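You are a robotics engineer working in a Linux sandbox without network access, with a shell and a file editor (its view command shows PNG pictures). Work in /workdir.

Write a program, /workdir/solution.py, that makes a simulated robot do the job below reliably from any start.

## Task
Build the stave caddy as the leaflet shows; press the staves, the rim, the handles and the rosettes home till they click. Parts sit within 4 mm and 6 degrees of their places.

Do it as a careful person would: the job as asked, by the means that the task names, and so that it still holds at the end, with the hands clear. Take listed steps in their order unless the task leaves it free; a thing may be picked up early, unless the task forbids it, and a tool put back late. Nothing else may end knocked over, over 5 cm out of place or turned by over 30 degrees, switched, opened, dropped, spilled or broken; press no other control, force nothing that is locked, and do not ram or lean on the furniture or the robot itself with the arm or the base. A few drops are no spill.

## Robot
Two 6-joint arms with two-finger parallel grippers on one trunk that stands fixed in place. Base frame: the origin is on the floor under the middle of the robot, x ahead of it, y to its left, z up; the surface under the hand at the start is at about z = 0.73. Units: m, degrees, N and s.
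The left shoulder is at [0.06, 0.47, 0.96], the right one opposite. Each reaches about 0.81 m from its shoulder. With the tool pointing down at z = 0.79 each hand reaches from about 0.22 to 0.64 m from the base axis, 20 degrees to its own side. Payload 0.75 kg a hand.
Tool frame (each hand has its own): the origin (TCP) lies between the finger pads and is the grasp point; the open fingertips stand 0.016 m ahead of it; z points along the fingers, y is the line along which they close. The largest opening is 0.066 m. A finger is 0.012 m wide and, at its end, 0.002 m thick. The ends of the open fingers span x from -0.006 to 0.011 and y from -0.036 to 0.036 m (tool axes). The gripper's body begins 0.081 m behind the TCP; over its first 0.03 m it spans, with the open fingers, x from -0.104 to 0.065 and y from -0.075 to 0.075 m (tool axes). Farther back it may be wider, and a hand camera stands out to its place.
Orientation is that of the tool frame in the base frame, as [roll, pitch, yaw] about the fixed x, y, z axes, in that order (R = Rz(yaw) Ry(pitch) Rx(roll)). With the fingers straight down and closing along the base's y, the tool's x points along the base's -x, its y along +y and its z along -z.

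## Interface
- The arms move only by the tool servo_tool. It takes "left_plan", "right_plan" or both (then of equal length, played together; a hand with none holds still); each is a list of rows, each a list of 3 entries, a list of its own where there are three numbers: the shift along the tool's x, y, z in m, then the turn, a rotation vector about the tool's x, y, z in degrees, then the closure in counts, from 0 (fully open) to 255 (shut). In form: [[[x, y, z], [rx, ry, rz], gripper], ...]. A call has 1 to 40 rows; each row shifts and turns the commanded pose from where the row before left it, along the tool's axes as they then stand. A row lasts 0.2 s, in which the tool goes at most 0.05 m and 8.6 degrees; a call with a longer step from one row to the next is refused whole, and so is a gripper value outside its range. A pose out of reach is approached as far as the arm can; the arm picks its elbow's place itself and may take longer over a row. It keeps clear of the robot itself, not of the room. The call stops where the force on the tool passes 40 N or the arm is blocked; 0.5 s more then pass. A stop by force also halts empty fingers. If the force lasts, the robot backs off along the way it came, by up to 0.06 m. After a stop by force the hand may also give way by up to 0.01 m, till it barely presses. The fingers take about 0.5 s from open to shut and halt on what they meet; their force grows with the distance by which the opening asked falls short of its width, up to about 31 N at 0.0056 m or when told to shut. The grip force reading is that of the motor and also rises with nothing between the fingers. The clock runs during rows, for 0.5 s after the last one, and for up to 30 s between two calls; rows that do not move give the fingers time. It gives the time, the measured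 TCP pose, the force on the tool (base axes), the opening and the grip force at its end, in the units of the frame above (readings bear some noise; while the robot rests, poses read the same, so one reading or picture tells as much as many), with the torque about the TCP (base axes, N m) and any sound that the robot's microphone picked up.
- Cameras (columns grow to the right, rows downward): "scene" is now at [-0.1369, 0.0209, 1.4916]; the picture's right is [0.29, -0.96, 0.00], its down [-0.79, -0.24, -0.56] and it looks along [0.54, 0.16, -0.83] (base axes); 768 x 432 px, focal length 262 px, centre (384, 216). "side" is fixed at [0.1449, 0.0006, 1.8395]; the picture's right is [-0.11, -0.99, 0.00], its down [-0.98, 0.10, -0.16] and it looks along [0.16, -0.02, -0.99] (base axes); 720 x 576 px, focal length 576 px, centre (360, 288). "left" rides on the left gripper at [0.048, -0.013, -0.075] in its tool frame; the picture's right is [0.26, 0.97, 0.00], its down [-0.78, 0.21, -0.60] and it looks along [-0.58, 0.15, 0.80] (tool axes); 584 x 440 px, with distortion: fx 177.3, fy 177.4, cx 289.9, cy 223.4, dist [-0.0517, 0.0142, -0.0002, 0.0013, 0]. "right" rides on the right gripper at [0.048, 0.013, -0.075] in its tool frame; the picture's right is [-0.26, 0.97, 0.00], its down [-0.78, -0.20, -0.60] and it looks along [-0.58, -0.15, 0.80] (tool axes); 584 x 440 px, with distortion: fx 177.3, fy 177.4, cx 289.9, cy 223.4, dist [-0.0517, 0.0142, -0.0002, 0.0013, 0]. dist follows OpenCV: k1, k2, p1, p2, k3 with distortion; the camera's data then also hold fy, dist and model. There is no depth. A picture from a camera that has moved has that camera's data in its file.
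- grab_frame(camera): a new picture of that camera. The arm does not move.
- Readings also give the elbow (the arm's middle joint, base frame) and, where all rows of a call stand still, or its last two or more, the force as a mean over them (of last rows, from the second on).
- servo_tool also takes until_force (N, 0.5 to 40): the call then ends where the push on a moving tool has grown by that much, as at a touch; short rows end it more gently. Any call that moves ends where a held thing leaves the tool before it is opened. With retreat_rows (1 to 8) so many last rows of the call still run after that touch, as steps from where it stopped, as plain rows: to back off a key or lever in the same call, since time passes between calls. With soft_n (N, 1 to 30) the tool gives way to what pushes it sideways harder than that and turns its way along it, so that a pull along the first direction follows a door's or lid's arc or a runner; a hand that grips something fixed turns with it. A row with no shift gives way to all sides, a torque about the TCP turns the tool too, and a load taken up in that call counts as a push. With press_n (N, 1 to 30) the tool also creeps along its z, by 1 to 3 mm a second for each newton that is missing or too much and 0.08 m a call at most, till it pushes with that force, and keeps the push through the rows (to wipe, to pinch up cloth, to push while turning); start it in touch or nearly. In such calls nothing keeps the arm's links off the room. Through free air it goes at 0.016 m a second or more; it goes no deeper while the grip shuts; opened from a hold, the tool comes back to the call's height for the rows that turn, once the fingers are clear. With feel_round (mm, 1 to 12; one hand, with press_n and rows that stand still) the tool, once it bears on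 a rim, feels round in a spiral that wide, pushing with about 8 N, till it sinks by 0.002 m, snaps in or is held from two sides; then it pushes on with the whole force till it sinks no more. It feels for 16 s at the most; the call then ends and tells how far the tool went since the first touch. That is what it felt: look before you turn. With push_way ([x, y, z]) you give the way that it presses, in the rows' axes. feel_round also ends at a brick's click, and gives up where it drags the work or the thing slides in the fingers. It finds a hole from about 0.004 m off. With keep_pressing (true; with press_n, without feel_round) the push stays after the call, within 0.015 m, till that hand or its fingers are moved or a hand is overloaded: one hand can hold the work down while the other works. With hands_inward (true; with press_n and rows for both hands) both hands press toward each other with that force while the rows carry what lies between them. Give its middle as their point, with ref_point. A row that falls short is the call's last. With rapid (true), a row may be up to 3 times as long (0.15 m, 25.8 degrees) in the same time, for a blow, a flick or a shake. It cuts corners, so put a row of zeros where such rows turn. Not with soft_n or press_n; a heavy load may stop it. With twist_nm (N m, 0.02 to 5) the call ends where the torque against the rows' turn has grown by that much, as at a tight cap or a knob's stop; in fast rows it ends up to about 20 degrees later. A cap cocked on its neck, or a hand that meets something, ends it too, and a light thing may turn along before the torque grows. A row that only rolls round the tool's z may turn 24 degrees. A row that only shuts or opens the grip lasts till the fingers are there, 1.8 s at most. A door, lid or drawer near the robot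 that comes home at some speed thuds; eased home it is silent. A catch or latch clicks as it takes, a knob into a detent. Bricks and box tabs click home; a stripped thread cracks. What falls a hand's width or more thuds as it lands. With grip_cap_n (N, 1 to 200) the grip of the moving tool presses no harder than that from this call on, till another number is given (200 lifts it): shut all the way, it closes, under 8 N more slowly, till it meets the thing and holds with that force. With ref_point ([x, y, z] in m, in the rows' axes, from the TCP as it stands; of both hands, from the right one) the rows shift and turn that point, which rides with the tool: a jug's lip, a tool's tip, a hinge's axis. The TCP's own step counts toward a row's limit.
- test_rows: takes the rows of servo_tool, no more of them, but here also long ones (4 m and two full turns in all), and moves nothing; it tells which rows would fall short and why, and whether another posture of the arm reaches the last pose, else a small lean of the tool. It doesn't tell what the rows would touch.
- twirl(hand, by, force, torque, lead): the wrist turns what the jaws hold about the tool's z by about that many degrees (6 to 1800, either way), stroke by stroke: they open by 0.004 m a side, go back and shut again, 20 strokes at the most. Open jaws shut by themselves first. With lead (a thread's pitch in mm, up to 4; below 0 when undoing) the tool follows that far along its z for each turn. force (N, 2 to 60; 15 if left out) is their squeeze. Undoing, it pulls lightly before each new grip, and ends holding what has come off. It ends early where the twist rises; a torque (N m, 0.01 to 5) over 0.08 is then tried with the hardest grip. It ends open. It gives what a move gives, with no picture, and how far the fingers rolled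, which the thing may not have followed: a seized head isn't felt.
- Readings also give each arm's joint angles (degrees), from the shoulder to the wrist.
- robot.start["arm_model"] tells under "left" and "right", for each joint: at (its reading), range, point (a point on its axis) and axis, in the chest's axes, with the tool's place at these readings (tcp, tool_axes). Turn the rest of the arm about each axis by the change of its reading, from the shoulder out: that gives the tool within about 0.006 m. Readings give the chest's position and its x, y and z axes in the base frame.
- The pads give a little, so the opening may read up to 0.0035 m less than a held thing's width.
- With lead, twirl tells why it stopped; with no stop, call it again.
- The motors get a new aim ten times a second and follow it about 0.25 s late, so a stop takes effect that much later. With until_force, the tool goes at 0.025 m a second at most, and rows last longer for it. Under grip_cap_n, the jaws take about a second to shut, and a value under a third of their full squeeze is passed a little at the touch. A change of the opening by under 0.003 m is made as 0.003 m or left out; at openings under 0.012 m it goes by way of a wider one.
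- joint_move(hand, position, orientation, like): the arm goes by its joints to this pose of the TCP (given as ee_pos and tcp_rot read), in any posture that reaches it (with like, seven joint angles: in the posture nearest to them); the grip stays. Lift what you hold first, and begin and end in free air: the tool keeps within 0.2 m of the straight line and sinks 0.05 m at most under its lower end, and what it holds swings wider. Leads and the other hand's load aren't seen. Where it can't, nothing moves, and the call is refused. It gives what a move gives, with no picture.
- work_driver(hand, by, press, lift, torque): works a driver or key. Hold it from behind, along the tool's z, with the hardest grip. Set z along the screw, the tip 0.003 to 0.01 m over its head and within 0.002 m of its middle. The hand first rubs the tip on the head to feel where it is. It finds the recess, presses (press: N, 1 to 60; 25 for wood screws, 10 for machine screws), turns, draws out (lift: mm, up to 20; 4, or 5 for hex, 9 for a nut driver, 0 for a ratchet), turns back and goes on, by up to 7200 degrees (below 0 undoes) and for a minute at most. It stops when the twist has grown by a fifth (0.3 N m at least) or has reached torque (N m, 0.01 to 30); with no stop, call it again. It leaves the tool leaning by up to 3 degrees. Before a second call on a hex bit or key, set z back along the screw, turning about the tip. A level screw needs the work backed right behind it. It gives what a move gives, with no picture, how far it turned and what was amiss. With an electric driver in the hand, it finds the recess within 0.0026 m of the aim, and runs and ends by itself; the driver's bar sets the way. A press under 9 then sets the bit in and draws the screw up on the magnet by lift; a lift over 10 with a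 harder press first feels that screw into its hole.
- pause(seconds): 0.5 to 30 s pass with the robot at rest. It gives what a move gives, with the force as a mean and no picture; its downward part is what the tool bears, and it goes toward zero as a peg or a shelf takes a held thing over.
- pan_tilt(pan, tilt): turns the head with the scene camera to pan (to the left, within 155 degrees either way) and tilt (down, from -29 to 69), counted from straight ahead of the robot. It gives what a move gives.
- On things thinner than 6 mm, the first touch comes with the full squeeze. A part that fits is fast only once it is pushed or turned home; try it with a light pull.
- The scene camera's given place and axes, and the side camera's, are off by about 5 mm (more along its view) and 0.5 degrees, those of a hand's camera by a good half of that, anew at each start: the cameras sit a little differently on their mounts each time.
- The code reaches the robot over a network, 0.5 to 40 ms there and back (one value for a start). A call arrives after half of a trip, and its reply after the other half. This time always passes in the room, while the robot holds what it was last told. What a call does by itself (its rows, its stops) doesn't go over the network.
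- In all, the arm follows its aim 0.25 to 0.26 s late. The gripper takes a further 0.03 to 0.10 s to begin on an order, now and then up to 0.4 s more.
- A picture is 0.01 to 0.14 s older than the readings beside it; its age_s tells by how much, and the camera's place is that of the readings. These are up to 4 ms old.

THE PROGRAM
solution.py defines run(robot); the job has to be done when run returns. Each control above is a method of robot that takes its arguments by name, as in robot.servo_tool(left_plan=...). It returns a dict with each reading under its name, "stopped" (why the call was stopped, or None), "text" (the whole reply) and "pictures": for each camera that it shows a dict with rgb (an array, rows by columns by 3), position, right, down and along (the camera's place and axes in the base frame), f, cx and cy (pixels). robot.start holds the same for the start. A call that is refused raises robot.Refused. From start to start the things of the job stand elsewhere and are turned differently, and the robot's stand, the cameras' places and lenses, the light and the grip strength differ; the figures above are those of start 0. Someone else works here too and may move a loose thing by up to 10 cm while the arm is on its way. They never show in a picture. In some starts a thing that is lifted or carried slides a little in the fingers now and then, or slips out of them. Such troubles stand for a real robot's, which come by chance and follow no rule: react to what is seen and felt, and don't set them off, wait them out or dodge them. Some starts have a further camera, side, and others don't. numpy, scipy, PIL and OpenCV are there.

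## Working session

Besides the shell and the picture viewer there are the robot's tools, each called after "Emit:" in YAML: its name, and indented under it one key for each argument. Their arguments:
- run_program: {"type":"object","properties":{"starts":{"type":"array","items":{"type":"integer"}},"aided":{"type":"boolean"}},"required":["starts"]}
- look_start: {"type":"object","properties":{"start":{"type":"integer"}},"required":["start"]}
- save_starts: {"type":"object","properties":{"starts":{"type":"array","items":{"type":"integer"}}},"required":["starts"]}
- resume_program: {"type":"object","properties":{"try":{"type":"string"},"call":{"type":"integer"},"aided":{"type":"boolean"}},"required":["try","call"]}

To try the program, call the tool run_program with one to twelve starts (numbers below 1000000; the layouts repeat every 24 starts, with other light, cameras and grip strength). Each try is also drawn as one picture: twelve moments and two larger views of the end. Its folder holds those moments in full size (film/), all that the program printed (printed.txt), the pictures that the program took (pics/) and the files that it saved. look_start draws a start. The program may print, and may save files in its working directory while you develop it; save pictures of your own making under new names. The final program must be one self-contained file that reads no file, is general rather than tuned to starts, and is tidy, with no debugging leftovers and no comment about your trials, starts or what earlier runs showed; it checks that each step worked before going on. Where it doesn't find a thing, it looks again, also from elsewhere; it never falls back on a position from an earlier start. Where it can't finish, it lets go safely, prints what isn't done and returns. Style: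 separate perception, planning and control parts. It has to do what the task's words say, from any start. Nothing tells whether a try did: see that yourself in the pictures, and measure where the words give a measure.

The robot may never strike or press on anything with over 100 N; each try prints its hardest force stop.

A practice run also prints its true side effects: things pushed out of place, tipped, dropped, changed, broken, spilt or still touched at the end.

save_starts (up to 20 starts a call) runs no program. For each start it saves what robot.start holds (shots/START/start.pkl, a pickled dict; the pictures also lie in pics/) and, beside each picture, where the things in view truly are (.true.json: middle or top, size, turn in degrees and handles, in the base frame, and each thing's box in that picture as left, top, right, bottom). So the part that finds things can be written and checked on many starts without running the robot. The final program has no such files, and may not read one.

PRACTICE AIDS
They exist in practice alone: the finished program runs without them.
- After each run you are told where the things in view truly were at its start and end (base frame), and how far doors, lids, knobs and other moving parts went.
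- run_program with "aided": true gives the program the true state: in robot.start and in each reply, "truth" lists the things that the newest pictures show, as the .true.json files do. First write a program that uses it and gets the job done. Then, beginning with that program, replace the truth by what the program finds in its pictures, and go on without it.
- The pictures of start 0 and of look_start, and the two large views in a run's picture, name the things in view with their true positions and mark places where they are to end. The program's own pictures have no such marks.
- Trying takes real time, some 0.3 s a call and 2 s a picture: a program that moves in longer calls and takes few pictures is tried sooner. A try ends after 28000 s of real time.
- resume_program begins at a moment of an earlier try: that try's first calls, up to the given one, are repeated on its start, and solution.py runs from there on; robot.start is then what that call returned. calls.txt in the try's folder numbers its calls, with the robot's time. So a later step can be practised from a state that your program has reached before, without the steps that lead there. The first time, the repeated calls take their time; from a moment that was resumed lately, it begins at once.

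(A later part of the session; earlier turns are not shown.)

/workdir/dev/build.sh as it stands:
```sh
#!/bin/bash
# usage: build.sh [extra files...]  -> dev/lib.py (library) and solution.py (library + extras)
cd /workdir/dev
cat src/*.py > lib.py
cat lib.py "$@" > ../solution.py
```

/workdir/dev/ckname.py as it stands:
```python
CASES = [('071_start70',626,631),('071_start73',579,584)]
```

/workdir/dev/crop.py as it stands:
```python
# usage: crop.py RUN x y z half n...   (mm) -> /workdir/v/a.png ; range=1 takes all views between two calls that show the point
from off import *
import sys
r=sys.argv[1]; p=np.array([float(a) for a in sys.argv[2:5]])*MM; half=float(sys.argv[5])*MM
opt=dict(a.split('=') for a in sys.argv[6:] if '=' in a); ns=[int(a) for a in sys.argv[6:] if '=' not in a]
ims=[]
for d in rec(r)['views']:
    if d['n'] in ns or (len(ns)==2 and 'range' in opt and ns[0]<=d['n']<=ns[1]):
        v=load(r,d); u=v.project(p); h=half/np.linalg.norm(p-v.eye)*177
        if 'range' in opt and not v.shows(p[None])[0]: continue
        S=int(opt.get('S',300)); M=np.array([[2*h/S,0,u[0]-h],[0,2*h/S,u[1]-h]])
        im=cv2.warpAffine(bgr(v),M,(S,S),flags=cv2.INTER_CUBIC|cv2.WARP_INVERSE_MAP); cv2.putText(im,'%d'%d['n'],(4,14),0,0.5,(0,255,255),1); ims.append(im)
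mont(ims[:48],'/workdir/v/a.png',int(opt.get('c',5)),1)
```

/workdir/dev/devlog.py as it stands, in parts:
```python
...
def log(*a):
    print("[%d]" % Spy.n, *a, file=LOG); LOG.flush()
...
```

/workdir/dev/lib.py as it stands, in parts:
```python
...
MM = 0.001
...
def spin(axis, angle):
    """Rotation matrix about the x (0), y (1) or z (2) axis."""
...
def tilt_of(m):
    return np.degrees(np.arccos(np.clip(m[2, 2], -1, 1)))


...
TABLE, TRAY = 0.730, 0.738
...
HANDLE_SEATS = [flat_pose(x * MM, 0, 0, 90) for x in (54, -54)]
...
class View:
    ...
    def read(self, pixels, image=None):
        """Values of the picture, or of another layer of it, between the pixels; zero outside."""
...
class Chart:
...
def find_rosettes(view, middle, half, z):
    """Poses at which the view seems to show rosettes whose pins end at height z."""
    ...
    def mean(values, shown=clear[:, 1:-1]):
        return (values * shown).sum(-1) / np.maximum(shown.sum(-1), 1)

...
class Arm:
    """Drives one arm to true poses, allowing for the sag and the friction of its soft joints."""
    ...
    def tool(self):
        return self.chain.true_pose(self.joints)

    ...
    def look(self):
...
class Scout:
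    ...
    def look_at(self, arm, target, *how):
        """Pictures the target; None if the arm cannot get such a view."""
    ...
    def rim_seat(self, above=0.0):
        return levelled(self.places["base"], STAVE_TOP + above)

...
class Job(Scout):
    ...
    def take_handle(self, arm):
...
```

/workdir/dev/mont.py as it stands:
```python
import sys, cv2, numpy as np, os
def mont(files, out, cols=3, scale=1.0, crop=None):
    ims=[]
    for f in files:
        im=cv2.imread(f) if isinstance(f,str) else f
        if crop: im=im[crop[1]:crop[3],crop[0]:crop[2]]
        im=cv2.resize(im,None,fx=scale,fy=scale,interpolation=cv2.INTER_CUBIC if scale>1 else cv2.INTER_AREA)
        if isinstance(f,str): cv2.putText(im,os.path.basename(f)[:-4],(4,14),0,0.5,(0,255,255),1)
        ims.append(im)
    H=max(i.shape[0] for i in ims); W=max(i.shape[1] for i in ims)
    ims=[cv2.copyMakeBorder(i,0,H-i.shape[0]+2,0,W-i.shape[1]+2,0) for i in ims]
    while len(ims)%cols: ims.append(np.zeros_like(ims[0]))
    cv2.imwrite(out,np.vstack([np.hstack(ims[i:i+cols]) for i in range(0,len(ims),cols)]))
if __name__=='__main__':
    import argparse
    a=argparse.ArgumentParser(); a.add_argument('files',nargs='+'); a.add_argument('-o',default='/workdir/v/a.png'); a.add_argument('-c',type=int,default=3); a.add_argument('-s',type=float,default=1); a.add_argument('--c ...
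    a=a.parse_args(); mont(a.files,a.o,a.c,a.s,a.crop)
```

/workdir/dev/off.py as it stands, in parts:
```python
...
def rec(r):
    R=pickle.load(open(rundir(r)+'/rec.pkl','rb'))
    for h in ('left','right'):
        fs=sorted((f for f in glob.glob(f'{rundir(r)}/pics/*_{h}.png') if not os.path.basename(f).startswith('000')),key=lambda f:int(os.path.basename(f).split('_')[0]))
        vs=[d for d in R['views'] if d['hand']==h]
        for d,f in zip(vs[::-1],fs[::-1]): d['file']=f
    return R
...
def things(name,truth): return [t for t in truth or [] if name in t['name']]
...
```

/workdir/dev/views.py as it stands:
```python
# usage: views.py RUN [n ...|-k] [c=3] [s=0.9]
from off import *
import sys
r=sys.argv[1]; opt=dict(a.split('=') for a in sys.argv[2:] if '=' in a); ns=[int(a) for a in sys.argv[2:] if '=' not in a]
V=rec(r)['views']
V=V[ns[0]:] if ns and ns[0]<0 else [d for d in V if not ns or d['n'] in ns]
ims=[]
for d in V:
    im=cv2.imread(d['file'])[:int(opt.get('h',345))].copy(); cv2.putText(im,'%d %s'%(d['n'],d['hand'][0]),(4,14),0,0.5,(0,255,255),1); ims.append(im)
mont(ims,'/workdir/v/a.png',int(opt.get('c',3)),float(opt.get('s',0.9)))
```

```bash
cd /workdir/dev; sed -n '/^\[766\]/,/^\[822\]/p' ../runs/075_start103/log.txt | cut -c1-150; for s in 100 104; do echo == $s; awk '/checkpoint rim/{n++} /checkpoint handle/{m++} n>=1 && m<2' ../runs/075_start$s/log.txt | grep -E "held handle| try |reached|heard|handle on|land" | cut -c1-150; done; ./py views.py 075_start103 703 706 745 760 770 781 784 c=3 s=0.9
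```

```text
[766] try 1.1 0 [ 0.75 -0.29  4.98] [-0.29  0.86 -1.32] [-0.24  1.09 -7.05] [-0.8 -0.6  1.5]
[770] caddy [-0.78 -1.28 84.01] -0.634 [0.79] None
[770] handle on [0.29 0.12] False
[772] handle? 0.0
[772] handle? 0.958
[772] handle grip 0.987 0.0
[777] reached [-0.09 -0.11 -0.65]
[778] closed 0.006
[781] caddy [ 0.18 -0.23 84.63] -0.031 [0.97] None
[783]    >> heard: snap
[784] caddy [ 4.55 -0.34 86.59] 0.028 [0.93] None
[784] held handle [ 1.08 -0.78 -0.25 -0.41  3.05 -0.56] 0.496
[788] land [ 0.57  9.94 36.77] [ 4.45  9.6  36.96]
[793] land [ 2.7  10.62 36.71] [ 5.38 10.79 36.8 ]
[798] land [ 1.72 11.6  36.3 ] [ 7.85 11.   36.62]
[803] land [ 2.71 11.72 36.01] [ 7.11 11.17 36.2 ]
[804] try 1.1 0 [ 2.71 11.72 36.01] [ 7.11 11.17 36.2 ] [ 3.54 12.69 36.09] [-1.3  2.9  8.5]
[806] RESYNC right [-0.3  -0.19  0.07 -0.35 -0.04 -0.07 -0.18  0.55  0.5   0.11  0.06 -0.09]
[810] caddy [-1.85  2.48 84.34] -1.587 [0.81] None
[810] handle on [1.   0.79] True
[810] checkpoint handle
[811]    >> heard: thud
[812] handle? 0.0
[812] handle? 0.0
[814] handle? 0.0
[814] handle? 0.0
[816] handle? 0.0
[816] handle? 0.0
[818] handle? 0.0
[818] handle? 0.0
[820] handle? 0.0
[820] handle? 0.0
[822] handle? 0.0
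== 100
[615] reached [ 1.64  0.18 -0.05]
[622] held handle [ 3.03 -0.7  -0.34  1.15  0.41 -0.43] 0.443
[626] land [ 1.   -0.08  5.2 ] [ 0.66 -0.61 -0.8 ]
[629] try -0.4 0 [ 1.   -0.08  5.2 ] [ 0.66 -0.61 -0.8 ] [ 0.22 -1.04 -0.8 ] [-1.7 -1.1 -0.8]
[638] held handle [ 0.27 -1.26 -1.91  1.46  0.67 -0.77] 0.498
[642] land [ 0.54 -1.59  2.6 ] [ 1.05 -0.51 -2.29]
[646] try -0.4 0 [ 0.54 -1.59  2.6 ] [ 1.05 -0.51 -2.29] [ 0.03 -1.71 -2.4 ] [-2.5 -2.6 -0.5]
[655] held handle [-0.08 -1.28  0.01  1.55  0.35 -1.04] 0.49
[657] land [-0.24  0.56  3.94] [-0.89 -0.4  -2.36]
[660] try -1.9 0 [-0.24  0.56  3.94] [-0.89 -0.4  -2.36] [-1.67 -2.02 -2.56] [-0.5 -0.9 -0.9]
[669] held handle [-0.54 -0.4  -0.94  0.26 -0.42 -0.45] 0.453
[673] land [-0.79  0.64  3.79] [-0.58  0.51 -1.82]
[676]    >> heard: snap
[677] try 1.1 0 [-0.79  0.64  3.79] [-0.58  0.51 -1.82] [ 0.09  0.93 -8.82] [-2.2 -2.7 -2.7]
[681] handle on [0.83 0.92] True
[686] reached [-0.61  0.32 -0.46]
[693] held handle [ 2.02 -0.4  -0.74  2.22 -0.33 -0.02] 0.363
[697] land [-0.23  1.    6.3 ] [-0.48  0.83 -2.71]
[701]    >> heard: snap
[702] try -0.4 0 [-0.23  1.    6.3 ] [-0.48  0.83 -2.71] [ -1.09  -0.19 -10.52] [-1.  -1.  -1.4]
[706] handle on [0.88 0.88] True
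== 104
[583] reached [ 0.06  0.09 -0.01]
[590] held handle [ 1.98 -0.33  0.39  0.24 -1.29  0.41] 0.47
[593] land [-0.38 -0.63  3.92] [-0.44 -0.58  1.34]
[595] try -0.4 0 [-0.38 -0.63  3.92] [-0.44 -0.58  1.34] [-1.55 -0.95  1.12] [-1.5 -2.6 -0.6]
[604] held handle [-0.37 -0.14  0.42  0.39  0.58  0.29] 0.468
[608] land [-0.63  0.07  4.09] [-0.74 -0.36  0.8 ]
[610] try -0.4 0 [-0.63  0.07  4.09] [-0.74 -0.36  0.8 ] [-1.19 -0.57  0.72] [0.8 1.2 1.1]
[619] held handle [ 0.04 -0.22 -0.18  0.24 -0.54  0.41] 0.432
[623] land [-1.09 -1.16  3.22] [-0.31  0.07  0.98]
[626] try -1.9 0 [-1.09 -1.16  3.22] [-0.31  0.07  0.98] [-2.21 -1.95  1.76] [-0.5 -0.5 -0.1]
[635] held handle [-0.14 -0.28  0.35  0.14  0.27  0.2 ] 0.478
[638] land [0.13 0.21 4.4 ] [ 0.8  -0.54 -2.43]
[642]    >> heard: snap
[643] try 1.1 0 [0.13 0.21 4.4 ] [ 0.8  -0.54 -2.43] [ 0.57  0.91 -9.28] [-1.6 -1.5  0.9]
[649] handle on [0.54 0.62] True
[654] reached [-1.13  0.71 -1.69]
[661] held handle [ 1.04 -0.47 -0.03  0.28 -0.    0.13] 0.397
[663] land [ 0.47 -0.49  4.36] [-0.09  1.3  -1.23]
[665]    >> heard: snap
[666] try -0.4 0 [ 0.47 -0.49  4.36] [-0.09  1.3  -1.23] [ -0.34  -0.2  -10.11] [ 1.2  1.  -1. ]
[670] handle on [0.7  0.63] True
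```

View /workdir/v/a.png

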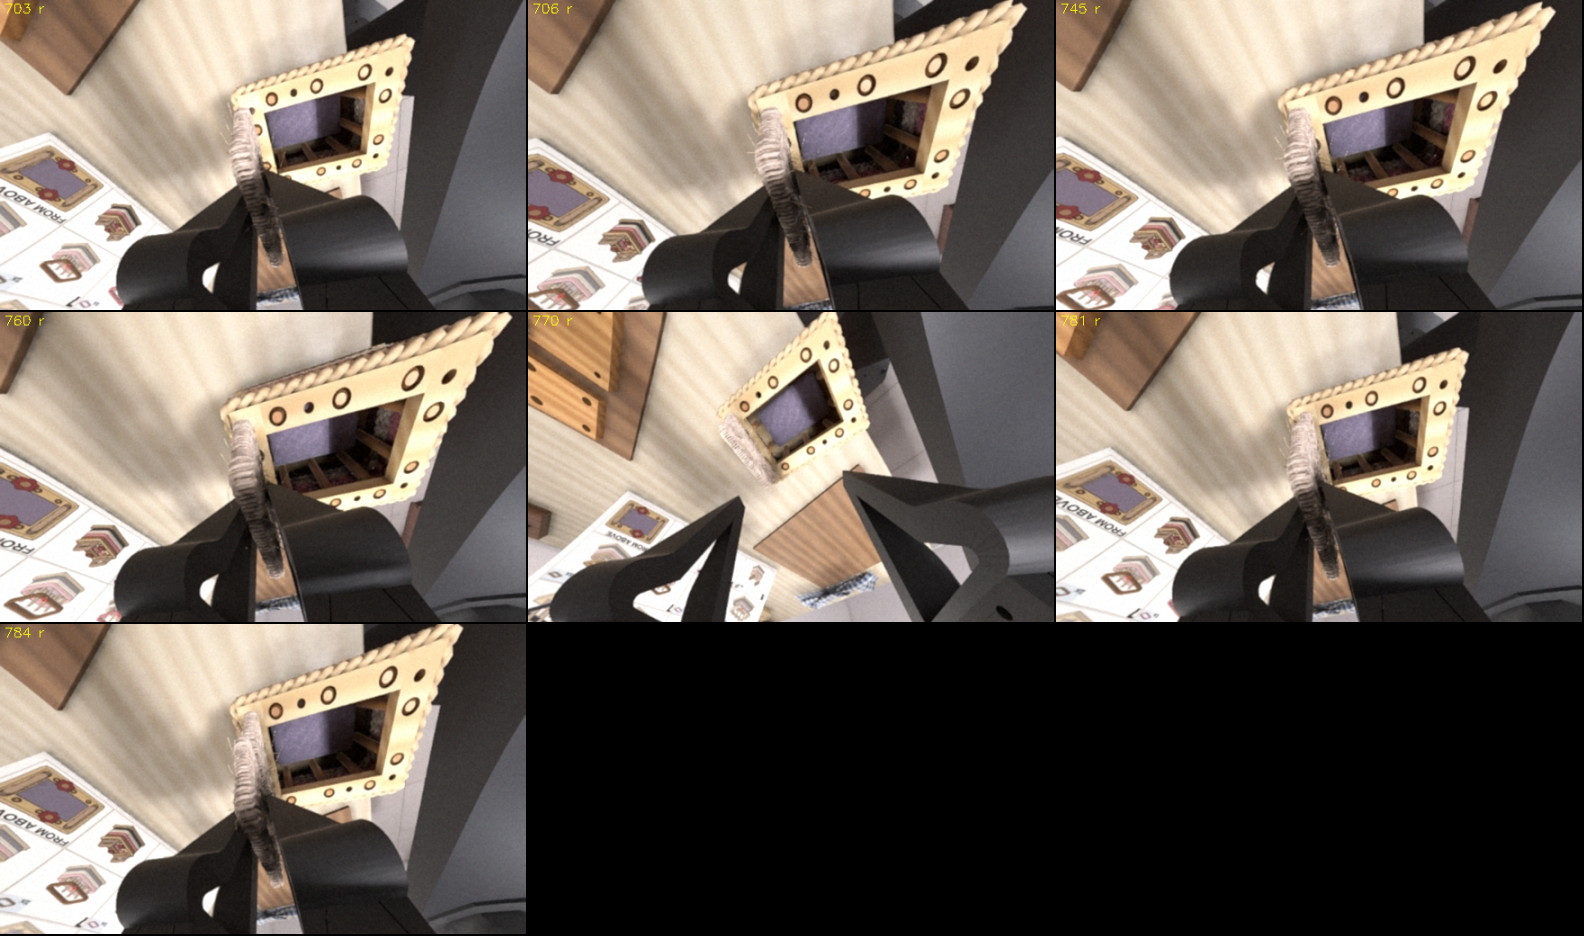

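```bash
cd /workdir/dev; cat > q31.py <<'E'
from off import *
import re,sys
rows=[]
for d in sorted(glob.glob('/workdir/runs/0[567]*_start*')):
    if not os.path.exists(d+'/log.txt'): continue
    L=open(d+'/log.txt').read().split('\n'); k=0; on=False; held=None; fresh=0
    for l in L:
        if 'checkpoint rim' in l: on=True; k=0
        if 'checkpoint handle' in l: k+=1; fresh=0
        if not on or k>1: continue
        if 'held handle' in l: held=[float(x) for x in re.findall(r'-?\d+\.\d*',l.split('held handle')[1])]
        if ' try ' in l and held:
            x=[float(x) for x in re.findall(r'-?\d+\.?\d*',l.split(' try ')[1])]
            if len(x)<11: continue
            ahead,aside=x[:2]; miss=np.array(x[5:8]); end=np.array(x[8:11])
            b=62 if k==0 else 68
            shift=spin(2,b)@[ahead,aside,0]; land=shift+miss
            rows.append((os.path.basename(d),k,fresh,ahead,aside,land,end[2],held)); fresh+=1
for k in (0,1):
    R=[r for r in rows if r[1]==k]
    print('handle',k,len(R),'first-try ok',np.mean([r[6]<-4 for r in R if r[2]==0]))
    # caddy frame (yaw -12)
    for r in R:
        if r[6]>-4 or r[2]>0: print('  ',r[0],r[2],r[3:5],(spin(2,12)@r[5]).round(1),'%.1f'%r[6],np.array(r[7]))
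    ok=np.array([spin(2,12)@r[5] for r in R if r[6]<-4]); print('ok mean',ok.mean(0),ok.std(0)); print(np.mean([r[7] for r in R if r[2]==0],0),np.std([r[7] for r in R if r[2]==0],0))
E
./py q31.py | cut -c1-150
```

```text
handle 0 65 first-try ok 0.717948717948718
   050_start33 0 (-0.4, 0.0) [ 0.3 -0.5 -0.9] -0.1 [ 1.2  -1.06 -1.4   0.04  0.38 -0.39  0.49]
   050_start33 1 (-0.4, 0.0) [0.3 0.1 0. ] -11.0 [ 0.22 -0.68  0.51  0.47  1.63 -0.74  0.52]
   050_start35 0 (-0.4, 0.0) [ 0.8 -0.9  1.3] 1.0 [ 1.08 -0.57  1.75  0.18  0.63 -0.44  0.53]
   050_start35 1 (-0.4, 0.0) [ 0.5 -0.3  1.5] 1.4 [ 0.87 -1.14 -0.21 -0.02  0.96  0.09  0.62]
   050_start35 2 (-1.9, 0.0) [ 0.1 -1.5  3.4] 3.3 [-0.61 -0.74  1.06 -0.12  2.4  -0.93  0.6 ]
   050_start35 3 (1.1, 0.0) [ 0.3  0.9 -2.6] -6.7 [-0.23 -0.92  0.71 -0.66  0.13 -0.88  0.69]
   050_start39 0 (-0.4, 0.0) [ 0.8 -0.6 -0.1] -0.4 [ 1.25  1.42 -3.45  3.93 -0.65  0.53  0.18]
   050_start39 1 (-0.4, 0.0) [ 0.4  0.3 -0.6] -0.3 [-0.52  1.61  0.95  0.24  0.51  1.04  0.41]
   050_start39 2 (-1.9, 0.0) [-0.7  1.5  5.1] 5.4 [ 1.49  0.16 -4.48 -0.07 -0.76  1.24  0.38]
   050_start39 3 (1.1, 0.0) [ 0.8  0.7 -4.6] -10.2 [-0.23 -0.02 -3.92  1.57  0.67  0.26  0.48]
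   050_start43 0 (-0.4, 0.0) [-0.4 -1.8 -1.6] -1.3 [ 3.44 -0.09 -1.34  1.18  0.07  0.11  0.49]
   050_start43 1 (-0.4, 0.0) [ 0.3 -0.1 -2.5] -0.5 [ 1.49 -0.05 -0.95  1.54 -0.3   0.43  0.55]
   050_start43 2 (-1.9, 0.0) [-0.1 -0.9 -1.2] 0.6 [ 0.81 -0.49 -0.14  0.93  2.56 -0.43  0.54]
   050_start43 3 (1.1, 0.0) [-0.8  1.1 -2.1] -10.3 [-1.62 -0.29  1.25  0.62  1.89 -0.9   0.55]
   064_start48 0 (-0.4, 0.0) [-0.5  0.6  0.3] 0.1 [ 0.88 -1.47 -1.43 -0.89 -1.41  0.07  0.6 ]
   064_start48 1 (-0.4, 0.0) [-0.3  0.2 -2.5] -9.6 [-1.11 -1.2   0.92 -0.77  1.4  -0.68  0.54]
   064_start57 0 (-0.4, 0.0) [ 0.4 -0.7  0.5] 0.4 [ 1.56 -0.67 -0.44  0.06  0.91 -0.58  0.68]
   064_start57 1 (-0.4, 0.0) [-0.4 -0.5  0.7] 0.6 [-0.04 -0.7   0.02  0.12  0.56 -0.5   0.76]
   064_start57 2 (-1.9, 0.0) [ 0.5 -1.7  0.8] -0.2 [-0.03 -0.7   0.02  0.13  0.   -0.53  0.74]
   064_start57 3 (1.1, 0.0) [ 0.2  1.1 -2.2] -10.2 [-0.25 -0.5   0.09  0.46  1.02 -0.57  0.75]
   071_start71 0 (-0.4, 0.0) [ 0.6  0.1 -0.3] -0.3 [ 2.15 -0.04 -1.25  1.45 -0.2   0.38  0.54]
   071_start71 1 (-0.4, 0.0) [-0.1 -0.2 -3.5] -7.4 [-0.56  0.75  2.33  1.78  3.62 -0.47  0.61]
   075_start100 0 (-0.4, 0.0) [ 0.7 -0.8 -0.8] -0.8 [ 3.03 -0.7  -0.34  1.15  0.41 -0.43  0.44]
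   075_start100 1 (-0.4, 0.0) [ 1.  -0.7 -2.3] -2.4 [ 0.27 -1.26 -1.91  1.46  0.67 -0.77  0.5 ]
   075_start100 2 (-1.9, 0.0) [-1.3 -2.4 -2.4] -2.6 [-0.08 -1.28  0.01  1.55  0.35 -1.04  0.49]
   075_start100 3 (1.1, 0.0) [-0.4  1.4 -1.8] -8.8 [-0.54 -0.4  -0.94  0.26 -0.42 -0.45  0.45]
   075_start103 0 (-0.4, 0.0) [-0.3 -1.2  1. ] 1.0 [ 1.08 -0.4   0.42  0.57  0.95  0.18  0.56]
   075_start103 1 (-0.4, 0.0) [-0.1  0.7  0.9] 1.0 [ 1.05 -0.23  0.04  1.05  1.17 -0.18  0.67]
   075_start103 2 (-1.9, 0.0) [-0.1 -1.8  3.6] 3.1 [-0.22 -0.15  0.89  0.75  3.34 -0.31  0.61]
   075_start103 3 (1.1, 0.0) [-0.2  1.8 -1.3] -7.0 [ 0.11 -0.06  0.    0.88  0.01 -0.44  0.61]
   075_start103 4 (1.1, 0.0) [ 4.9 13.5 36.2] 36.1 [ 1.08 -0.78 -0.25 -0.41  3.05 -0.56  0.5 ]
   075_start104 0 (-0.4, 0.0) [-0.4 -1.   1.3] 1.1 [ 1.98 -0.33  0.39  0.24 -1.29  0.41  0.47]
   075_start104 1 (-0.4, 0.0) [-0.8 -0.9  0.8] 0.7 [-0.37 -0.14  0.42  0.39  0.58  0.29  0.47]
   075_start104 2 (-1.9, 0.0) [-0.8 -1.8  1. ] 1.8 [ 0.04 -0.22 -0.18  0.24 -0.54  0.41  0.43]
   075_start104 3 (1.1, 0.0) [ 1.2  0.7 -2.4] -9.3 [-0.14 -0.28  0.35  0.14  0.27  0.2   0.48]
   075_start107 0 (-0.4, 0.0) [-0.1 -0.9 -1.4] -1.8 [ 1.17 -1.04 -2.07  0.64 -0.53  0.18  0.53]
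   075_start107 1 (-0.4, 0.0) [-0.3  0.9 -1. ] -11.1 [ 0.05 -0.71  1.15 -0.96 -4.93  0.07  0.69]
ok mean [ 0.08  0.42 -1.93] [0.53 0.53 1.41]
[ 1.26 -0.56 -0.04  0.24  0.25 -0.17  0.53] [0.78 0.52 1.19 1.   1.28 0.51 0.11]
handle 1 42 first-try ok 0.8947368421052632
   050_start42 0 (-0.4, 0.0) [ 0.  -1.3  0.1] -0.4 [ 2.   -0.29 -0.9   1.74 -0.56  0.38  0.53]
   050_start42 1 (-0.4, 0.0) [-0.4  0.  -2.3] -7.0 [-0.28  0.02  3.8   0.13  1.83 -0.55  0.53]
   064_start48 0 (-0.4, 0.0) [-0.  -0.6  0.3] 0.1 [ 0.48 -0.54 -0.5   0.53 -0.89  0.57  0.53]
   064_start48 1 (-0.4, 0.0) [-0.8  0.3 -2.6] -9.9 [ 0.1  -0.06  0.31  1.16 -1.13  0.79  0.61]
   071_start68 0 (-0.4, 0.0) [ 0.5 -0.7  1.2] 1.1 [ 1.15 -0.91 -5.87 -0.14  1.87  0.33  0.45]
   071_start68 1 (-0.4, 0.0) [-0.5  0.9 -2. ] -9.8 [ 0.26 -0.6  -0.43  0.85 -1.42  0.57  0.5 ]
   075_start106 0 (-0.4, 0.0) [ 0.5 -0.5 -0. ] -0.2 [ 0.74 -0.15 -0.56  0.63 -0.88  0.27  0.57]
   075_start106 1 (-0.4, 0.0) [-0.3  0.4 -3.4] -10.4 [ 0.14  0.52  0.12  2.01 -1.26  0.68  0.69]
ok mean [-0.33  0.35 -2.03] [0.32 0.42 1.1 ]
[ 1.03 -0.39  0.01  0.54 -0.48  0.26  0.5 ] [0.59 0.25 1.23 0.61 0.84 0.28 0.07]
```

```bash
cd /workdir/dev; cat src/46_rim.py; sed -n '/^\[270\]/,/^\[420\]/p' ../runs/075_start105/log.txt | cut -c1-170 | head -50
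```

```text
def rim_edges():
    """Points and tangents of the holes and the window in the rim's top face."""
    window, normals = box_sides(*RIM_WINDOW, 3 * MM, 14)
    parts = [circles(STAVE_HOLES, 5.1 * MM, 12), circles(RIM_HOLES[10:], 2.8 * MM, 10), (window, np.cross(UP, normals))]
    return [np.vstack(column) for column in zip(*parts)]


RIM_EDGES = rim_edges()


def rim_outline(place, eye=None):
    return apply(place, RIM_EDGES[0]), RIM_EDGES[1] @ place[:3, :3].T


def rim_contrast(view, places):
    """For each pose and each point of the rim's outline, how much lighter the face is than the opening."""
    if "light" not in view.cache:
        view.cache["light"] = np.log(view.rgb.mean(2) + 25)
    points, tangents = RIM_EDGES
    sides = points + np.multiply.outer([1.2 * MM, -1.2 * MM], np.cross(tangents, UP))
    pixels = view.project(sides[:, None] @ np.swapaxes(places[:, :3, :3], 1, 2) + places[:, None, :3, 3])
    face, opening = view.read(pixels, view.cache["light"])
    return (face - opening) * (view.read(pixels[0], view.free) > 0.99)


def fit_rim(view, place, spread):
    """The pose of the rim's top face, from a guess, and its support; spread is that of its shifts (mm) and turns."""
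    trials = np.array(list(itertools.product(range(-8, 9, 2), range(-8, 9, 2), [0], [0], [0], range(-6, 7, 2))), float)
    scores = np.tanh(4 * rim_contrast(view, np.array([nudged(place, trial) for trial in trials]))).mean(1)
    change, marks = fit_outline([view], lambda c, eye: rim_outline(nudged(place, c)), spread, trials[scores.argmax()])
    place = nudged(place, change)
    return place, support(marks * (rim_contrast(view, place[None]) > 0.06), 0.15)


def rim_guesses(view, middle, half, z):
    """Poses of light frames about a darker window, as large as the rim's."""
    chart = Chart(middle, half, z, 2 * MM)
    shown = view.shows(chart.points)
    if not shown.any():
        return []
    layer = np.log(chart.of(view)[..., 0] + 25)
    layer = shown * (layer - np.median(layer[shown]))

    def paint(x, y):
        beyond = box_distance(x, y, *RIM_WINDOW)
        bars, window = (beyond > MM) & (beyond < 18 * MM), (beyond < -MM) & (beyond > -14 * MM)
        return bars / bars.sum() - window / window.sum()

    return [flat_pose(x, y, z, yaw) for x, y, yaw, _ in chart.matches(layer, paint, 0.08, np.arange(0, 180, 4), 3, 0.04)]
```

```bash
cd /workdir/dev; awk -F'[][]' '$2>=272 && $2<=425' ../runs/075_start105/log.txt | cut -c1-190 | head -50; ./py - <<'E'
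from off import *
R=rec('075_start105'); last=None
for d in R['views']:
    if 270<d['n']<1010:
        s=[(t['centre'],t['tilt']) for t in things('stave',d['truth']) if 0.79<t['centre'][2] or t['centre'][2]<0.78 or t['tilt']>3]
        if s!=last and s: print(d['n'],s); last=s
E
./py views.py 075_start105 278 280 282 290 292 294 296 c=3
```

```text
[272] try -0.4 0 [0.01 0.9  4.24] [-0.18  0.45 -2.09] [ -0.97  -1.38 -11.94] [ 1.5  0.8 -1.3]
[276] caddy [-0.73 -0.69 -0.  ] 0.258 [0.87] [1.   1.   0.86 1.   0.86 0.65 0.75 0.91 1.   0.73]
[276] pad on base [0.27 0.56 0.  ] -0.191 [0.93 0.93 0.21 0.18]
[276] checkpoint stave
[276] stave 6 hole 1 0.9 25.0
[278] racked [-0.05 -0.13  0.02] 0.86 0.748
[280] reached [-0.37  0.92 -0.33]
[281] closed 0.007
[283]    >> heard: thud | stopped in row 6 (right hand): the held thing left the tool; the commanded pose is now the measured one
[283] TROUBLE the right arm was stopped: stopped in row 6 (right hand): the held thing left the tool; the commanded pose is now the measured one
[286] checkpoint trouble
[286] stave 6 hole 1 0.9 25.0
[286] RESYNC right [ 0.06 -0.02 -0.    0.01 -0.34 -0.11 -0.11 -0.32  0.2  -0.06  0.08 -0.08]
[291] racked [-0.02 -0.17  0.03] 0.776 0.1
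[295] reached [-0.64  0.24 -0.44]
[296] closed 0.007
[299] caddy [0.56 0.18 0.  ] -0.104 [0.87] [0.   1.   0.   0.74 0.   0.63 0.9  0.91 1.   0.89]
[301] held [-3.26  0.97  1.16] 4.728 0.532
[301] caddy [0.14 0.09 0.01] -0.016 [0.92] [1.   1.   0.   0.79 1.   0.8  1.   0.86 1.   1.  ]
[305] land [-0.86 -0.4   4.63] [ 0.84 -0.91 -3.38]
[310] press 3 [  6.   -0.8  -1.5 -16.2   7.9] [ 13.    0.3  -0.7 -16.3  16.4] 0
[311] try -0.4 0 [-0.86 -0.4   4.63] [ 0.84 -0.91 -3.38] [  0.11  -1.07 -16.32] [0.5 0.  0.1]
[315] caddy [-0.33 -0.37  0.  ] 0.068 [0.84] [1.   0.75 0.87 0.89 1.   0.57 0.64 0.79 1.   0.84]
[317] caddy [-0.06 -0.22  0.  ] -0.002 [0.84] [1.   0.65 0.91 0.88 1.   0.55 0.72 0.92 1.   0.79]
[317] in hole? [-2.45  9.85  0.46] 0.356 0.65
[323] press 1 [  6.   -1.3   1.2 -17.6  -0.6] [  6.   -1.3   1.2 -17.6  -0.6] 0
[325] tapped False 0 1
[327] caddy [-0.37  0.24 -0.  ] 0.057 [0.8] [1.   0.5  0.83 1.   1.   0.43 0.66 0.91 1.   0.81]
[329] caddy [ 0.34 -0.18  0.  ] -0.077 [0.84] [1.   0.8  0.84 0.88 1.   0.58 0.68 0.83 1.   0.75]
[329] in hole? [3.41 9.57 0.46] 0.34 0.797
[334] press 1 [  6.   -1.6  -0.1 -15.3  -0.9] [  6.   -1.6  -0.1 -15.3  -0.9] 0
[336] tapped False 0 2
[336] stave 6 hole 1 0.9 25.0
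[339] racked [-0.1   0.07  0.01] 0.751 0.033
[339] checkpoint seek
[395] lying? [ 549.18 -394.75  745.58] 0.239 [ 550.54 -395.25  745.34] 92.784 9.492 0.176 4
[403] lying? [ 535.23 -395.37  741.6 ] 0.193 [ 532.77 -394.32  743.4 ] 95.177 14.771 0.138 4
[419] lying? [ 701.97 -387.59  734.51] 0.194 [ 704.55 -382.72  728.41] 87.519 4.383 0.097 4
[419] TRUTH lying [([0.44, -0.064, 0.795], -62.0, 18)] offset [ 0. -0.]
[419] TROUBLE the stave that has left the rack is not to be seen
[422] checkpoint trouble
[422] stave 6 hole 1 0.9 25.0
[424] racked [0.07 0.16 0.  ] 0.792 0.066
[424] checkpoint seek
291 [([0.664, -0.27, 0.8], 3)]
299 [([0.399, -0.024, 0.912], 2)]
301 [([0.403, -0.026, 0.84], 2)]
315 [([0.44, -0.064, 0.795], 18)]
```

View /workdir/v/a.png

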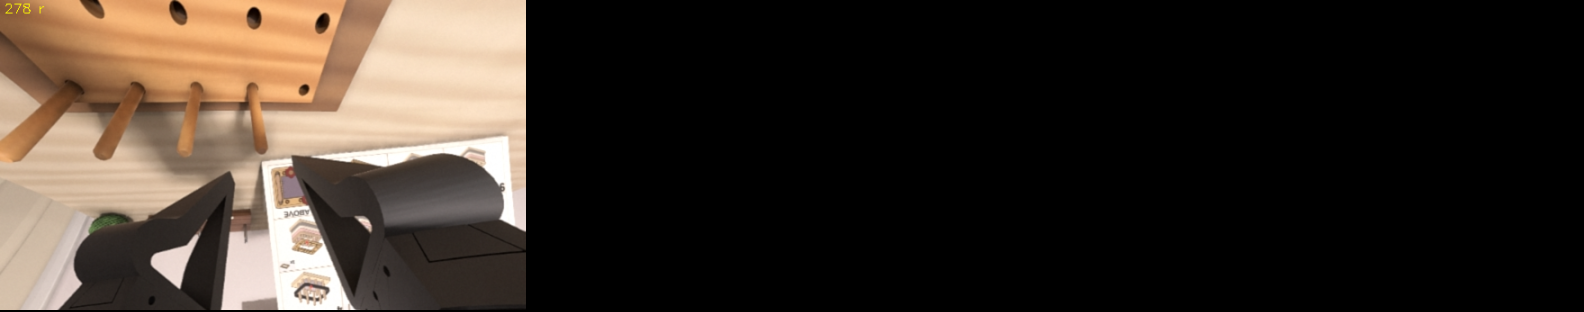

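```bash
cd /workdir/runs; for d in 04[3-9]*_start* 0[5-7]*_start*; do [ -f $d/log.txt ] || continue; awk -v d=$d '/checkpoint (pad|stave|band|rim|handle|rosette|centred)/{c[$3]++; last=$3} />>.*(left the tool|thud)/{h=($0~/left hand/)?"L":(($0~/right hand/)?"R":"-"); s=s sprintf(" %s%s%s(after %s%d)",$1,h,($0~/thud/)?"t":"",last,c[last])} END{if(s)print d,s}' $d/log.txt; done | cut -c1-230; ls -d 04[3-9]*_start* 0[5-7]*_start* | sed 's/_.*//' | uniq -c | awk '$1>5' | tr '\n' ';'
```

```text
043_start0  [94]R(after pad1)
043_start16  [600]Lt(after band3) [648]R(after band4)
043_start22  [479]Lt(after stave10)
043_start3  [374]L(after stave10)
046_start46  [86]Rt(after centred1)
050_start35  [479]L(after band1)
058_start27  [159]-t(after 0) [176]-t(after 0) [241]-t(after 0) [404]-t(after 0)
059_start32  [300]-t(after 0) [316]R(after 0)
060_start44  [129]-t(after 0) [334]-t(after 0)
063_start45  [152]-t(after 0) [241]-t(after 0)
063_start47  [163]-t(after 0) [240]-t(after 0) [244]-t(after 0)
063_start51  [171]-t(after 0) [283]-t(after 0)
063_start52  [240]-t(after 0) [256]-t(after 0)
063_start54  [297]-t(after 0) [307]-t(after 0)
063_start58  [164]-t(after 0) [182]-t(after 0) [263]-t(after 0)
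063_start62  [162]-t(after 0) [238]-t(after 0)
064_start65  [680]L(after band3)
071_start67  [472]-t(after stave10)
071_start70  [764]L(after band3) [765]L(after band3)
074_start90  [338]R(after stave5) [339]-t(after stave5)
075_start100  [500]-t(after band2)
075_start103  [811]-t(after handle1)
075_start105  [283]Rt(after stave6)
075_start107  [481]L(after band1)
075_start97  [566]L(after stave10) [661]L(after band1) [793]L(after band3)
     10 043;     10 046;     12 050;      8 063;     12 064;     12 071;     12 074;     12 075;
```

```bash
cd /workdir/dev; cat mres.sh multi.py x7.py x4.py; awk -F'[][]' '$2>=70 && $2<=125' ../runs/075_start106/log.txt | cut -c1-200 | head -30; awk -F'[][]' '$2>=640 && $2<=725' ../runs/075_start97/log.txt | cut -c1-200 | head -60
```

```text
#!/bin/bash
# usage: mres.sh "CASES list" [extra scripts]
cd /workdir/dev; echo "CASES = $1" > ckname.py; shift; ./build.sh devlog.py ckname.py "$@" multi.py && python -c "import lib"

def pick_case(robot):
    best = None
    for run_, n, what in CASES:
        path = '/workdir/runs/%s/ck_%d.pkl' % (run_, n)
        job = restore(robot, path)
        r = max((job.left.reply, job.right.reply), key=lambda r: r["time_s"])
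        d = sum(np.linalg.norm(np.subtract(r[k], robot.start[k])) for k in ("left_ee_pos", "right_ee_pos")) * 1000 + abs(r["time_s"] - robot.start["time_s"]) / 20
        if best is None or d < best[0]: best = (d, path, what)
    log("case", *best)
    return restore(robot, best[1]), best[2]
@guarded
def run(robot):
    job, what = pick_case(robot)
    exec(what, globals(), dict(job=job, robot=robot))

DROP = [None]
_rows_to = Arm.rows_to
def rows_to(self, aim, eased):
    rows = _rows_to(self, aim, eased)
    if DROP[0] is not None and self.closure == 255:
        for row in rows:
            DROP[0] -= 1
            if DROP[0] < 0: row[2] = 190
        if DROP[0] < 0:
            log("DROPPING at", self.command[:3, 3]); DROP[0] = None; self.closure = 190
    return rows
Arm.rows_to = rows_to
def lying(): return [(t["centre"], t["yaw"], t["tilt"]) for t in things("stave") if t["centre"][2] < 0.78 or t["tilt"] > 5]
_seek = Job.seek_stave
def seek_stave(self):
    checkpoint(self, "seek")
    try: return _seek(self)
    finally:
        b = things("base"); log("TRUTH lying", lying(), "offset", b and self.places["base"][:2, 3] - b[0]["centre"][:2])
Job.seek_stave = seek_stave
def lost(job):
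    job.__dict__.setdefault("clearing", np.array([*job.places["base"][:2, 3] + (0.17, 0), TABLE]))
    job.slot = np.flatnonzero(~job.racked)[-1]; job.hole = job.free_holes()[-1]
    job.persist(job.right, job.take_stave, job.put_stave, job.stave_sits); job.mind_pad(job.right)
def inject(job, seed, slots):
    rng = np.random.default_rng(seed); done = set(); _put = Job.put_stave; _push = Job.push_home
    def put_stave(self, arm):
        if self.slot in slots and self.slot not in done:
            done.add(self.slot); DROP[0] = int(rng.integers(2, 26))
        try: _put(self, arm)
        finally: DROP[0] = None
    Job.put_stave = put_stave
def rosettes(job, first=0):
    for job.hole in ROSETTE_HOLES[first:]:
        job.persist(job.right, job.take_rosette, job.put_rosette, job.rosette_sits)
        job.on_rim.append(ROSETTE_BODY + job.hole - ROSETTE_PIN * UP)
        checkpoint(job, "rosette")
    job.withdraw(); print("done")
def truepad(job):
    p, b = things("pad"), things("base")
    if p and b: log("TRUE pad", apply(inverse(flat_pose(*b[0]["centre"], b[0]["yaw"])), p[0]["centre"]) / MM, wrap(p[0]["yaw"] - b[0]["yaw"], 180), p[0]["tilt"])
_slp = Scout.sight_laid_pad
def slp(self, arm):
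    r = _slp(self, arm); truepad(self); return r
Scout.sight_laid_pad = slp
[74] caddy [ 3.52  3.15 -0.  ] 2.093 [0.16] [0.   0.03 0.03 0.02 0.04 0.01 0.25 0.01 1.   0.01]
[76] caddy [-45.56  51.82  -0.01] 18.664 [0.17 0.91] [0.81 0.   0.73 1.   1.   0.   0.   1.   1.   0.82]
[76] base [0.26 0.06] 6.608
[76] haul left 0.057 0.373 139.0
[82] depth -3.951
[84]    >> stopped in row 3 (left hand): the force on the tool passed its limit at 46 N (the readings are from after the stop); the commanded pose is now the measured one
[84] TROUBLE the left arm was stopped: stopped in row 3 (left hand): the force on the tool passed its limit at 46 N (the readings are from after the stop); the commanded pose is now the measured one
[86] RESYNC left [ 0.   -0.11 -0.02 -0.05  0.04 -0.19  0.    0.18  0.06  0.24  0.2  -0.02]
[90] caddy [ 0.93  2.95 -0.01] 1.781 [0.78] [0.77 0.86 0.4  0.82 0.86 0.76 0.94 0.73 0.95 0.54]
[90] base [0.27 0.06] 0.111
[90] haul left 0.056 0.376 139.0
[93] depth -0.634
[94]    >> stopped in row 5 (left hand): the force on the tool passed its limit at 41 N (the readings are from after the stop); the commanded pose is now the measured one
[94] TROUBLE the left arm was stopped: stopped in row 5 (left hand): the force on the tool passed its limit at 41 N (the readings are from after the stop); the commanded pose is now the measured one
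[96] RESYNC left [ 0.   -0.11  0.12 -0.01 -0.04 -0.35  0.    0.11  0.06  0.35  0.2  -0.02]
[100] caddy [-0.69  1.37 -0.01] -1.659 [0.95] [1.   1.   0.87 0.9  1.   0.86 1.   1.   1.   0.81]
[100] base [0.27 0.06] -1.548
[100] haul left 0.056 0.378 139.0
[105] depth -0.054
[114] caddy [ 0.02  2.84 -0.01] 1.008 [0.97] [0.95 1.   0.88 1.   1.   1.   1.   1.   0.91 1.  ]
[114] base [0.31 0.01] -9.829
[115] checkpoint centred
[117] caddy [ 0.39 -0.48 -0.01] -0.184 [1.] [1. 1. 1. 1. 1. 1. 1. 1. 1. 1.]
[121] pad grip [ 320.68 -314.02  737.12] 0.96 0.0 [ 0.   0.  19.6]
[648] band grip [242.5  410.12 738.  ] 0.0 0.171 24.0 [-13.99  48.    15.39]
[650] band again [ 2.81 -0.62  0.  ] 0.737
[654] reached [-3.66 -0.39 -1.56]
[655] band reached [-2.35 -0.05 -4.8 ]
[656] band play 0.009 0.007
[658] band play 0.009 0.007
[660] band play 0.007 0.007
[661]    >> stopped in row 4 (left hand): the held thing left the tool; the commanded pose is now the measured one
[661] TROUBLE the left arm was stopped: stopped in row 4 (left hand): the held thing left the tool; the commanded pose is now the measured one
[664] checkpoint trouble
[664] RESYNC left [-0.03 -0.02  0.22 -0.1  -0.04 -0.04  0.17  0.02  0.03  0.03  0.2   0.21]
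[668] caddy [0.04 0.25 0.7 ] 0.037 [0.63 0.65 0.65] [0.59 0.85 0.6  0.46 0.72 0.78 0.66 0.7  0.64 0.52]
[668] band on [ -8.01  -6.    49.41  14.97 -22.97] 0.276 0.215 [0.28 0.19]
[670] caddy [-0.42 -0.2   0.53] -0.063 [0.72 0.7  0.71 0.12] [0.77 0.74 0.67 0.61 0.73 0.77 0.78 0.75 0.71 0.62]
[670] band on [ -8.01  -6.    49.15  16.   -24.  ] 0.249 0.192 [0.25 0.19]
[670] TRUTH False False [([0.306, -0.001, 0.757], 167.0, 0)]
[674] band grip [247.97 408.84 738.  ] 0.0 0.551 16.0 [-16.31  48.    15.78]
[676] band again [ 1.65 -0.05  0.  ] 0.734
[679] reached [-0.45  0.88 -0.24]
[680] band reached [-0.04  1.2  -3.35]
[681]    >> stopped in row 1 (left hand): the force on the tool passed its limit at 52 N (the readings are from after the stop); the commanded pose is now the measured one
[681] TROUBLE the left arm was stopped: stopped in row 1 (left hand): the force on the tool passed its limit at 52 N (the readings are from after the stop); the commanded pose is now the measured one
[684] checkpoint trouble
[684] RESYNC left [-0.05 -0.01  0.22  0.01 -0.06 -0.08  0.17 -0.    0.21  0.08  0.2  -0.09]
[688] caddy [0.3  0.14 0.72] 0.057 [0.68 0.68 0.67] [0.64 0.65 0.69 0.58 0.79 0.71 0.65 0.67 0.64 0.81]
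[688] band on [ -8.01  -6.    50.52  17.03 -24.  ] 0.251 0.204 [0.25 0.2 ]
[690] caddy [-0.06 -0.04  0.63] -0.058 [0.75] [0.68 0.83 0.76 0.64 0.77 0.84 0.86 0.78 0.67 0.63]
[690] band on [ -7.5   -6.    50.52  17.03 -24.  ] 0.274 0.226 [0.27 0.19]
[690] TRUTH False False [([0.306, -0.001, 0.757], 167.0, 0)]
[694] band grip [248.88 411.74 738.  ] 0.0 0.561 16.0 [-16.31  48.    15.78]
[696] band again [-1.48  0.48  0.  ] 0.722
[698] reached [ 0.49 -0.56  0.39]
[699] band reached [ 0.78 -0.22 -3.06]
[700] band play 0.009 0.007
[702] band play 0.009 0.007
[704] band play 0.008 0.007
[705] rolled 0.007
[709] held band [-0.85 -0.48 -1.29  0.51] 0.682
[709] caddy [0.28 1.18 1.22] -0.269 [0.66 0.66 0.09] [0.76 0.   0.   0.64 0.64 0.   0.   0.55 0.77 0.  ]
[711] held band [-0.75  0.19 -1.29  0.37] 0.671
[711] caddy [ 0.16 -0.38  1.  ] 0.182 [0.58 0.57 0.08] [0.74 0.   0.   0.63 0.48 0.   0.   0.48 0.53 0.  ]
[715] stage [-3.43 -3.05 -1.39]
[716] stage [-0.49 -1.72 -1.22]
[717] stage [ -1.5   -1.23 -10.56]
[721] caddy [-0.5  -1.05  0.03] 0.156 [0.66 0.63 0.66 0.13] [0.67 0.69 0.62 0.68 0.74 0.64 0.7  0.58 0.55 0.73]
[721] band on [ -0.25   1.5   72.22  -1.03 -10.43] 0.686 0.223 [0.69 0.26]
[723] caddy [0.15 0.14 0.15] -0.029 [0.67 0.67 0.35 0.12 0.05] [0.69 0.63 0.7  0.75 0.79 0.53 0.7  0.6  0.64 0.64]
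[723] band on [ -0.83   1.56  71.84   0.4  -11.  ] 0.676 0.254 [0.68 0.27]
[723] TRUTH False False [([0.308, -0.001, 0.819], 167.0, 12)]
[723] checkpoint hung
[723] free [-0.19 -0.01] [14.66 48.   15.86] 8.0 0.455
```

```bash
cd /workdir/dev; cat > x9.py <<'E'
def watch(job, spots):
    _s = Arm.send
    def send(self, aims, *a, **k):
        _s(self, aims, *a, **k)
        v = self.look()
        log("watch", self.tool[:3, 3] / MM, "w", round(self.width / MM, 1), "F", self.force, [[int(tilt_of(f)) for f in find_rosettes(v, p, 0.04, TRAY)] for p in spots])
    Arm.send = send
    job.take_handle(job.right)
    Arm.send = _s
    for p in spots:
        v = job.look_at(job.right, (*p, TRAY), 0.22)
        log("after", [(f[:3, 3] / MM, int(tilt_of(f))) for f in find_rosettes(v, p, 0.05, TRAY)])
def second(job): job.seat = sorted(HANDLE_SEATS, key=lambda seat: -(job.rim_seat() @ seat)[0, 3])[len(job.handles)]
E
./mres.sh "[('075_start107',706,'second(job); watch(job, np.array([(0.394,-0.290),(0.369,-0.407)]))')]" x9.py
```

```text
(no output)
```

Emit:
resume_program:
  try: "075_start107"
  call: 706
  aided: true

```text
start 107: the program ran to its end; ended at 1262 s after 17 calls; force stops 0; side effects: sb handle1 is still touched; picture: runs/076_start107/film.png
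truly, at the start (base frame, m): drilled caddy base middle [0.36, -0.018, 0.739], turned -160.0 degrees; lining pad middle [0.211, -0.399, 0.745], turned -164.0 degrees; plaited band middle [0.422, 0.179, 0.747], turned -4.0 degrees; plaited band middle [0.227, 0.376, 0.747], turned -169.0 degrees; plaited band middle [0.498, 0.382, 0.747], turned 5.0 degrees; plaited band middle [0.273, 0.213, 0.747], turned -76.0 degrees; wooden stave middle [0.425, -0.196, 0.786], turned -91.0 degrees; wooden stave middle [0.424, -0.246, 0.786], turned -91.0 degrees; wooden stave middle [0.423, -0.296, 0.786], turned -91.0 degrees; wooden stave middle [0.423, -0.346, 0.786], turned -91.0 degrees; wooden stave middle [0.422, -0.396, 0.786], turned -91.0 degrees; wooden stave middle [0.47, -0.197, 0.786], turned -91.0 degrees; wooden stave middle [0.469, -0.247, 0.786], turned -91.0 degrees; wooden stave middle [0.468, -0.297, 0.786], turned -91.0 degrees; wooden stave middle [0.468, -0.347, 0.786], turned -91.0 degrees; wooden stave middle [0.467, -0.397, 0.786], turned -91.0 degrees
truly, at the end (base frame, m): drilled caddy base middle [0.305, -0.025, 0.739], turned 170.0 degrees; lining pad middle [0.306, -0.025, 0.755], turned 171.0 degrees; plaited band middle [0.305, -0.025, 0.757], turned -10.0 degrees; plaited band middle [0.305, -0.026, 0.775], turned -11.0 degrees; plaited band middle [0.305, -0.026, 0.793], turned -10.0 degrees; plaited band middle [0.305, -0.026, 0.811], turned -10.0 degrees; wooden stave middle [0.347, 0.006, 0.784], turned -80.0 degrees; wooden stave middle [0.361, -0.017, 0.784], turned -41.0 degrees; wooden stave middle [0.312, 0.012, 0.784], turned -53.0 degrees; wooden stave middle [0.276, 0.018, 0.784], turned -45.0 degrees; wooden stave middle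 [0.355, -0.053, 0.784], turned -49.0 degrees; wooden stave middle [0.255, 0.002, 0.784], turned -64.0 degrees; wooden stave middle [0.334, -0.069, 0.784], turned -66.0 degrees; wooden stave middle [0.249, -0.034, 0.784], turned -41.0 degrees; wooden stave middle [0.298, -0.063, 0.784], turned -45.0 degrees; wooden stave middle [0.263, -0.057, 0.784], turned -10.0 degrees
```

```bash
cd /workdir/dev; cut -c1-170 ../runs/076_start107/log.txt; ./py crop.py 076_start107 394 -290 750 50 707 730 range=1 S=250 c=6
```

```text
[706] case 0.6483978400209663 /workdir/runs/075_start107/ck_706.pkl second(job); watch(job, np.array([(0.394,-0.290),(0.369,-0.407)]))
[708] watch [ 370.65 -193.97  911.46] w 65.9 F [3.  2.  0.4] [[0], []]
[709] handle? 0.083
[709] handle? 0.833
[709] handle grip 0.98 0.0
[711] watch [ 350.32 -239.09  824.94] w 30.0 F [-0.2 -0.3  2. ] [[], [0]]
[713] watch [ 348.86 -238.97  814.08] w 30.0 F [ 0.3 -0.1  2.9] [[], [0]]
[715] watch [ 350.16 -239.19  768.12] w 30.0 F [0.7 0.3 2. ] [[], []]
[715] reached [-0.9   0.13  1.26]
[717] watch [ 350.26 -239.1   767.93] w 6.6 F [0.5 0.4 1.8] [[], [0]]
[717] closed 0.007
[719] watch [ 352.8  -237.61  793.37] w 6.6 F [-0.5 -0.2 -2.2] [[], [0]]
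[721] after [(array([ 394.59, -292.44,  738.01]), 0)]
[723] after [(array([ 369.56, -408.08,  738.01]), 0)]
```

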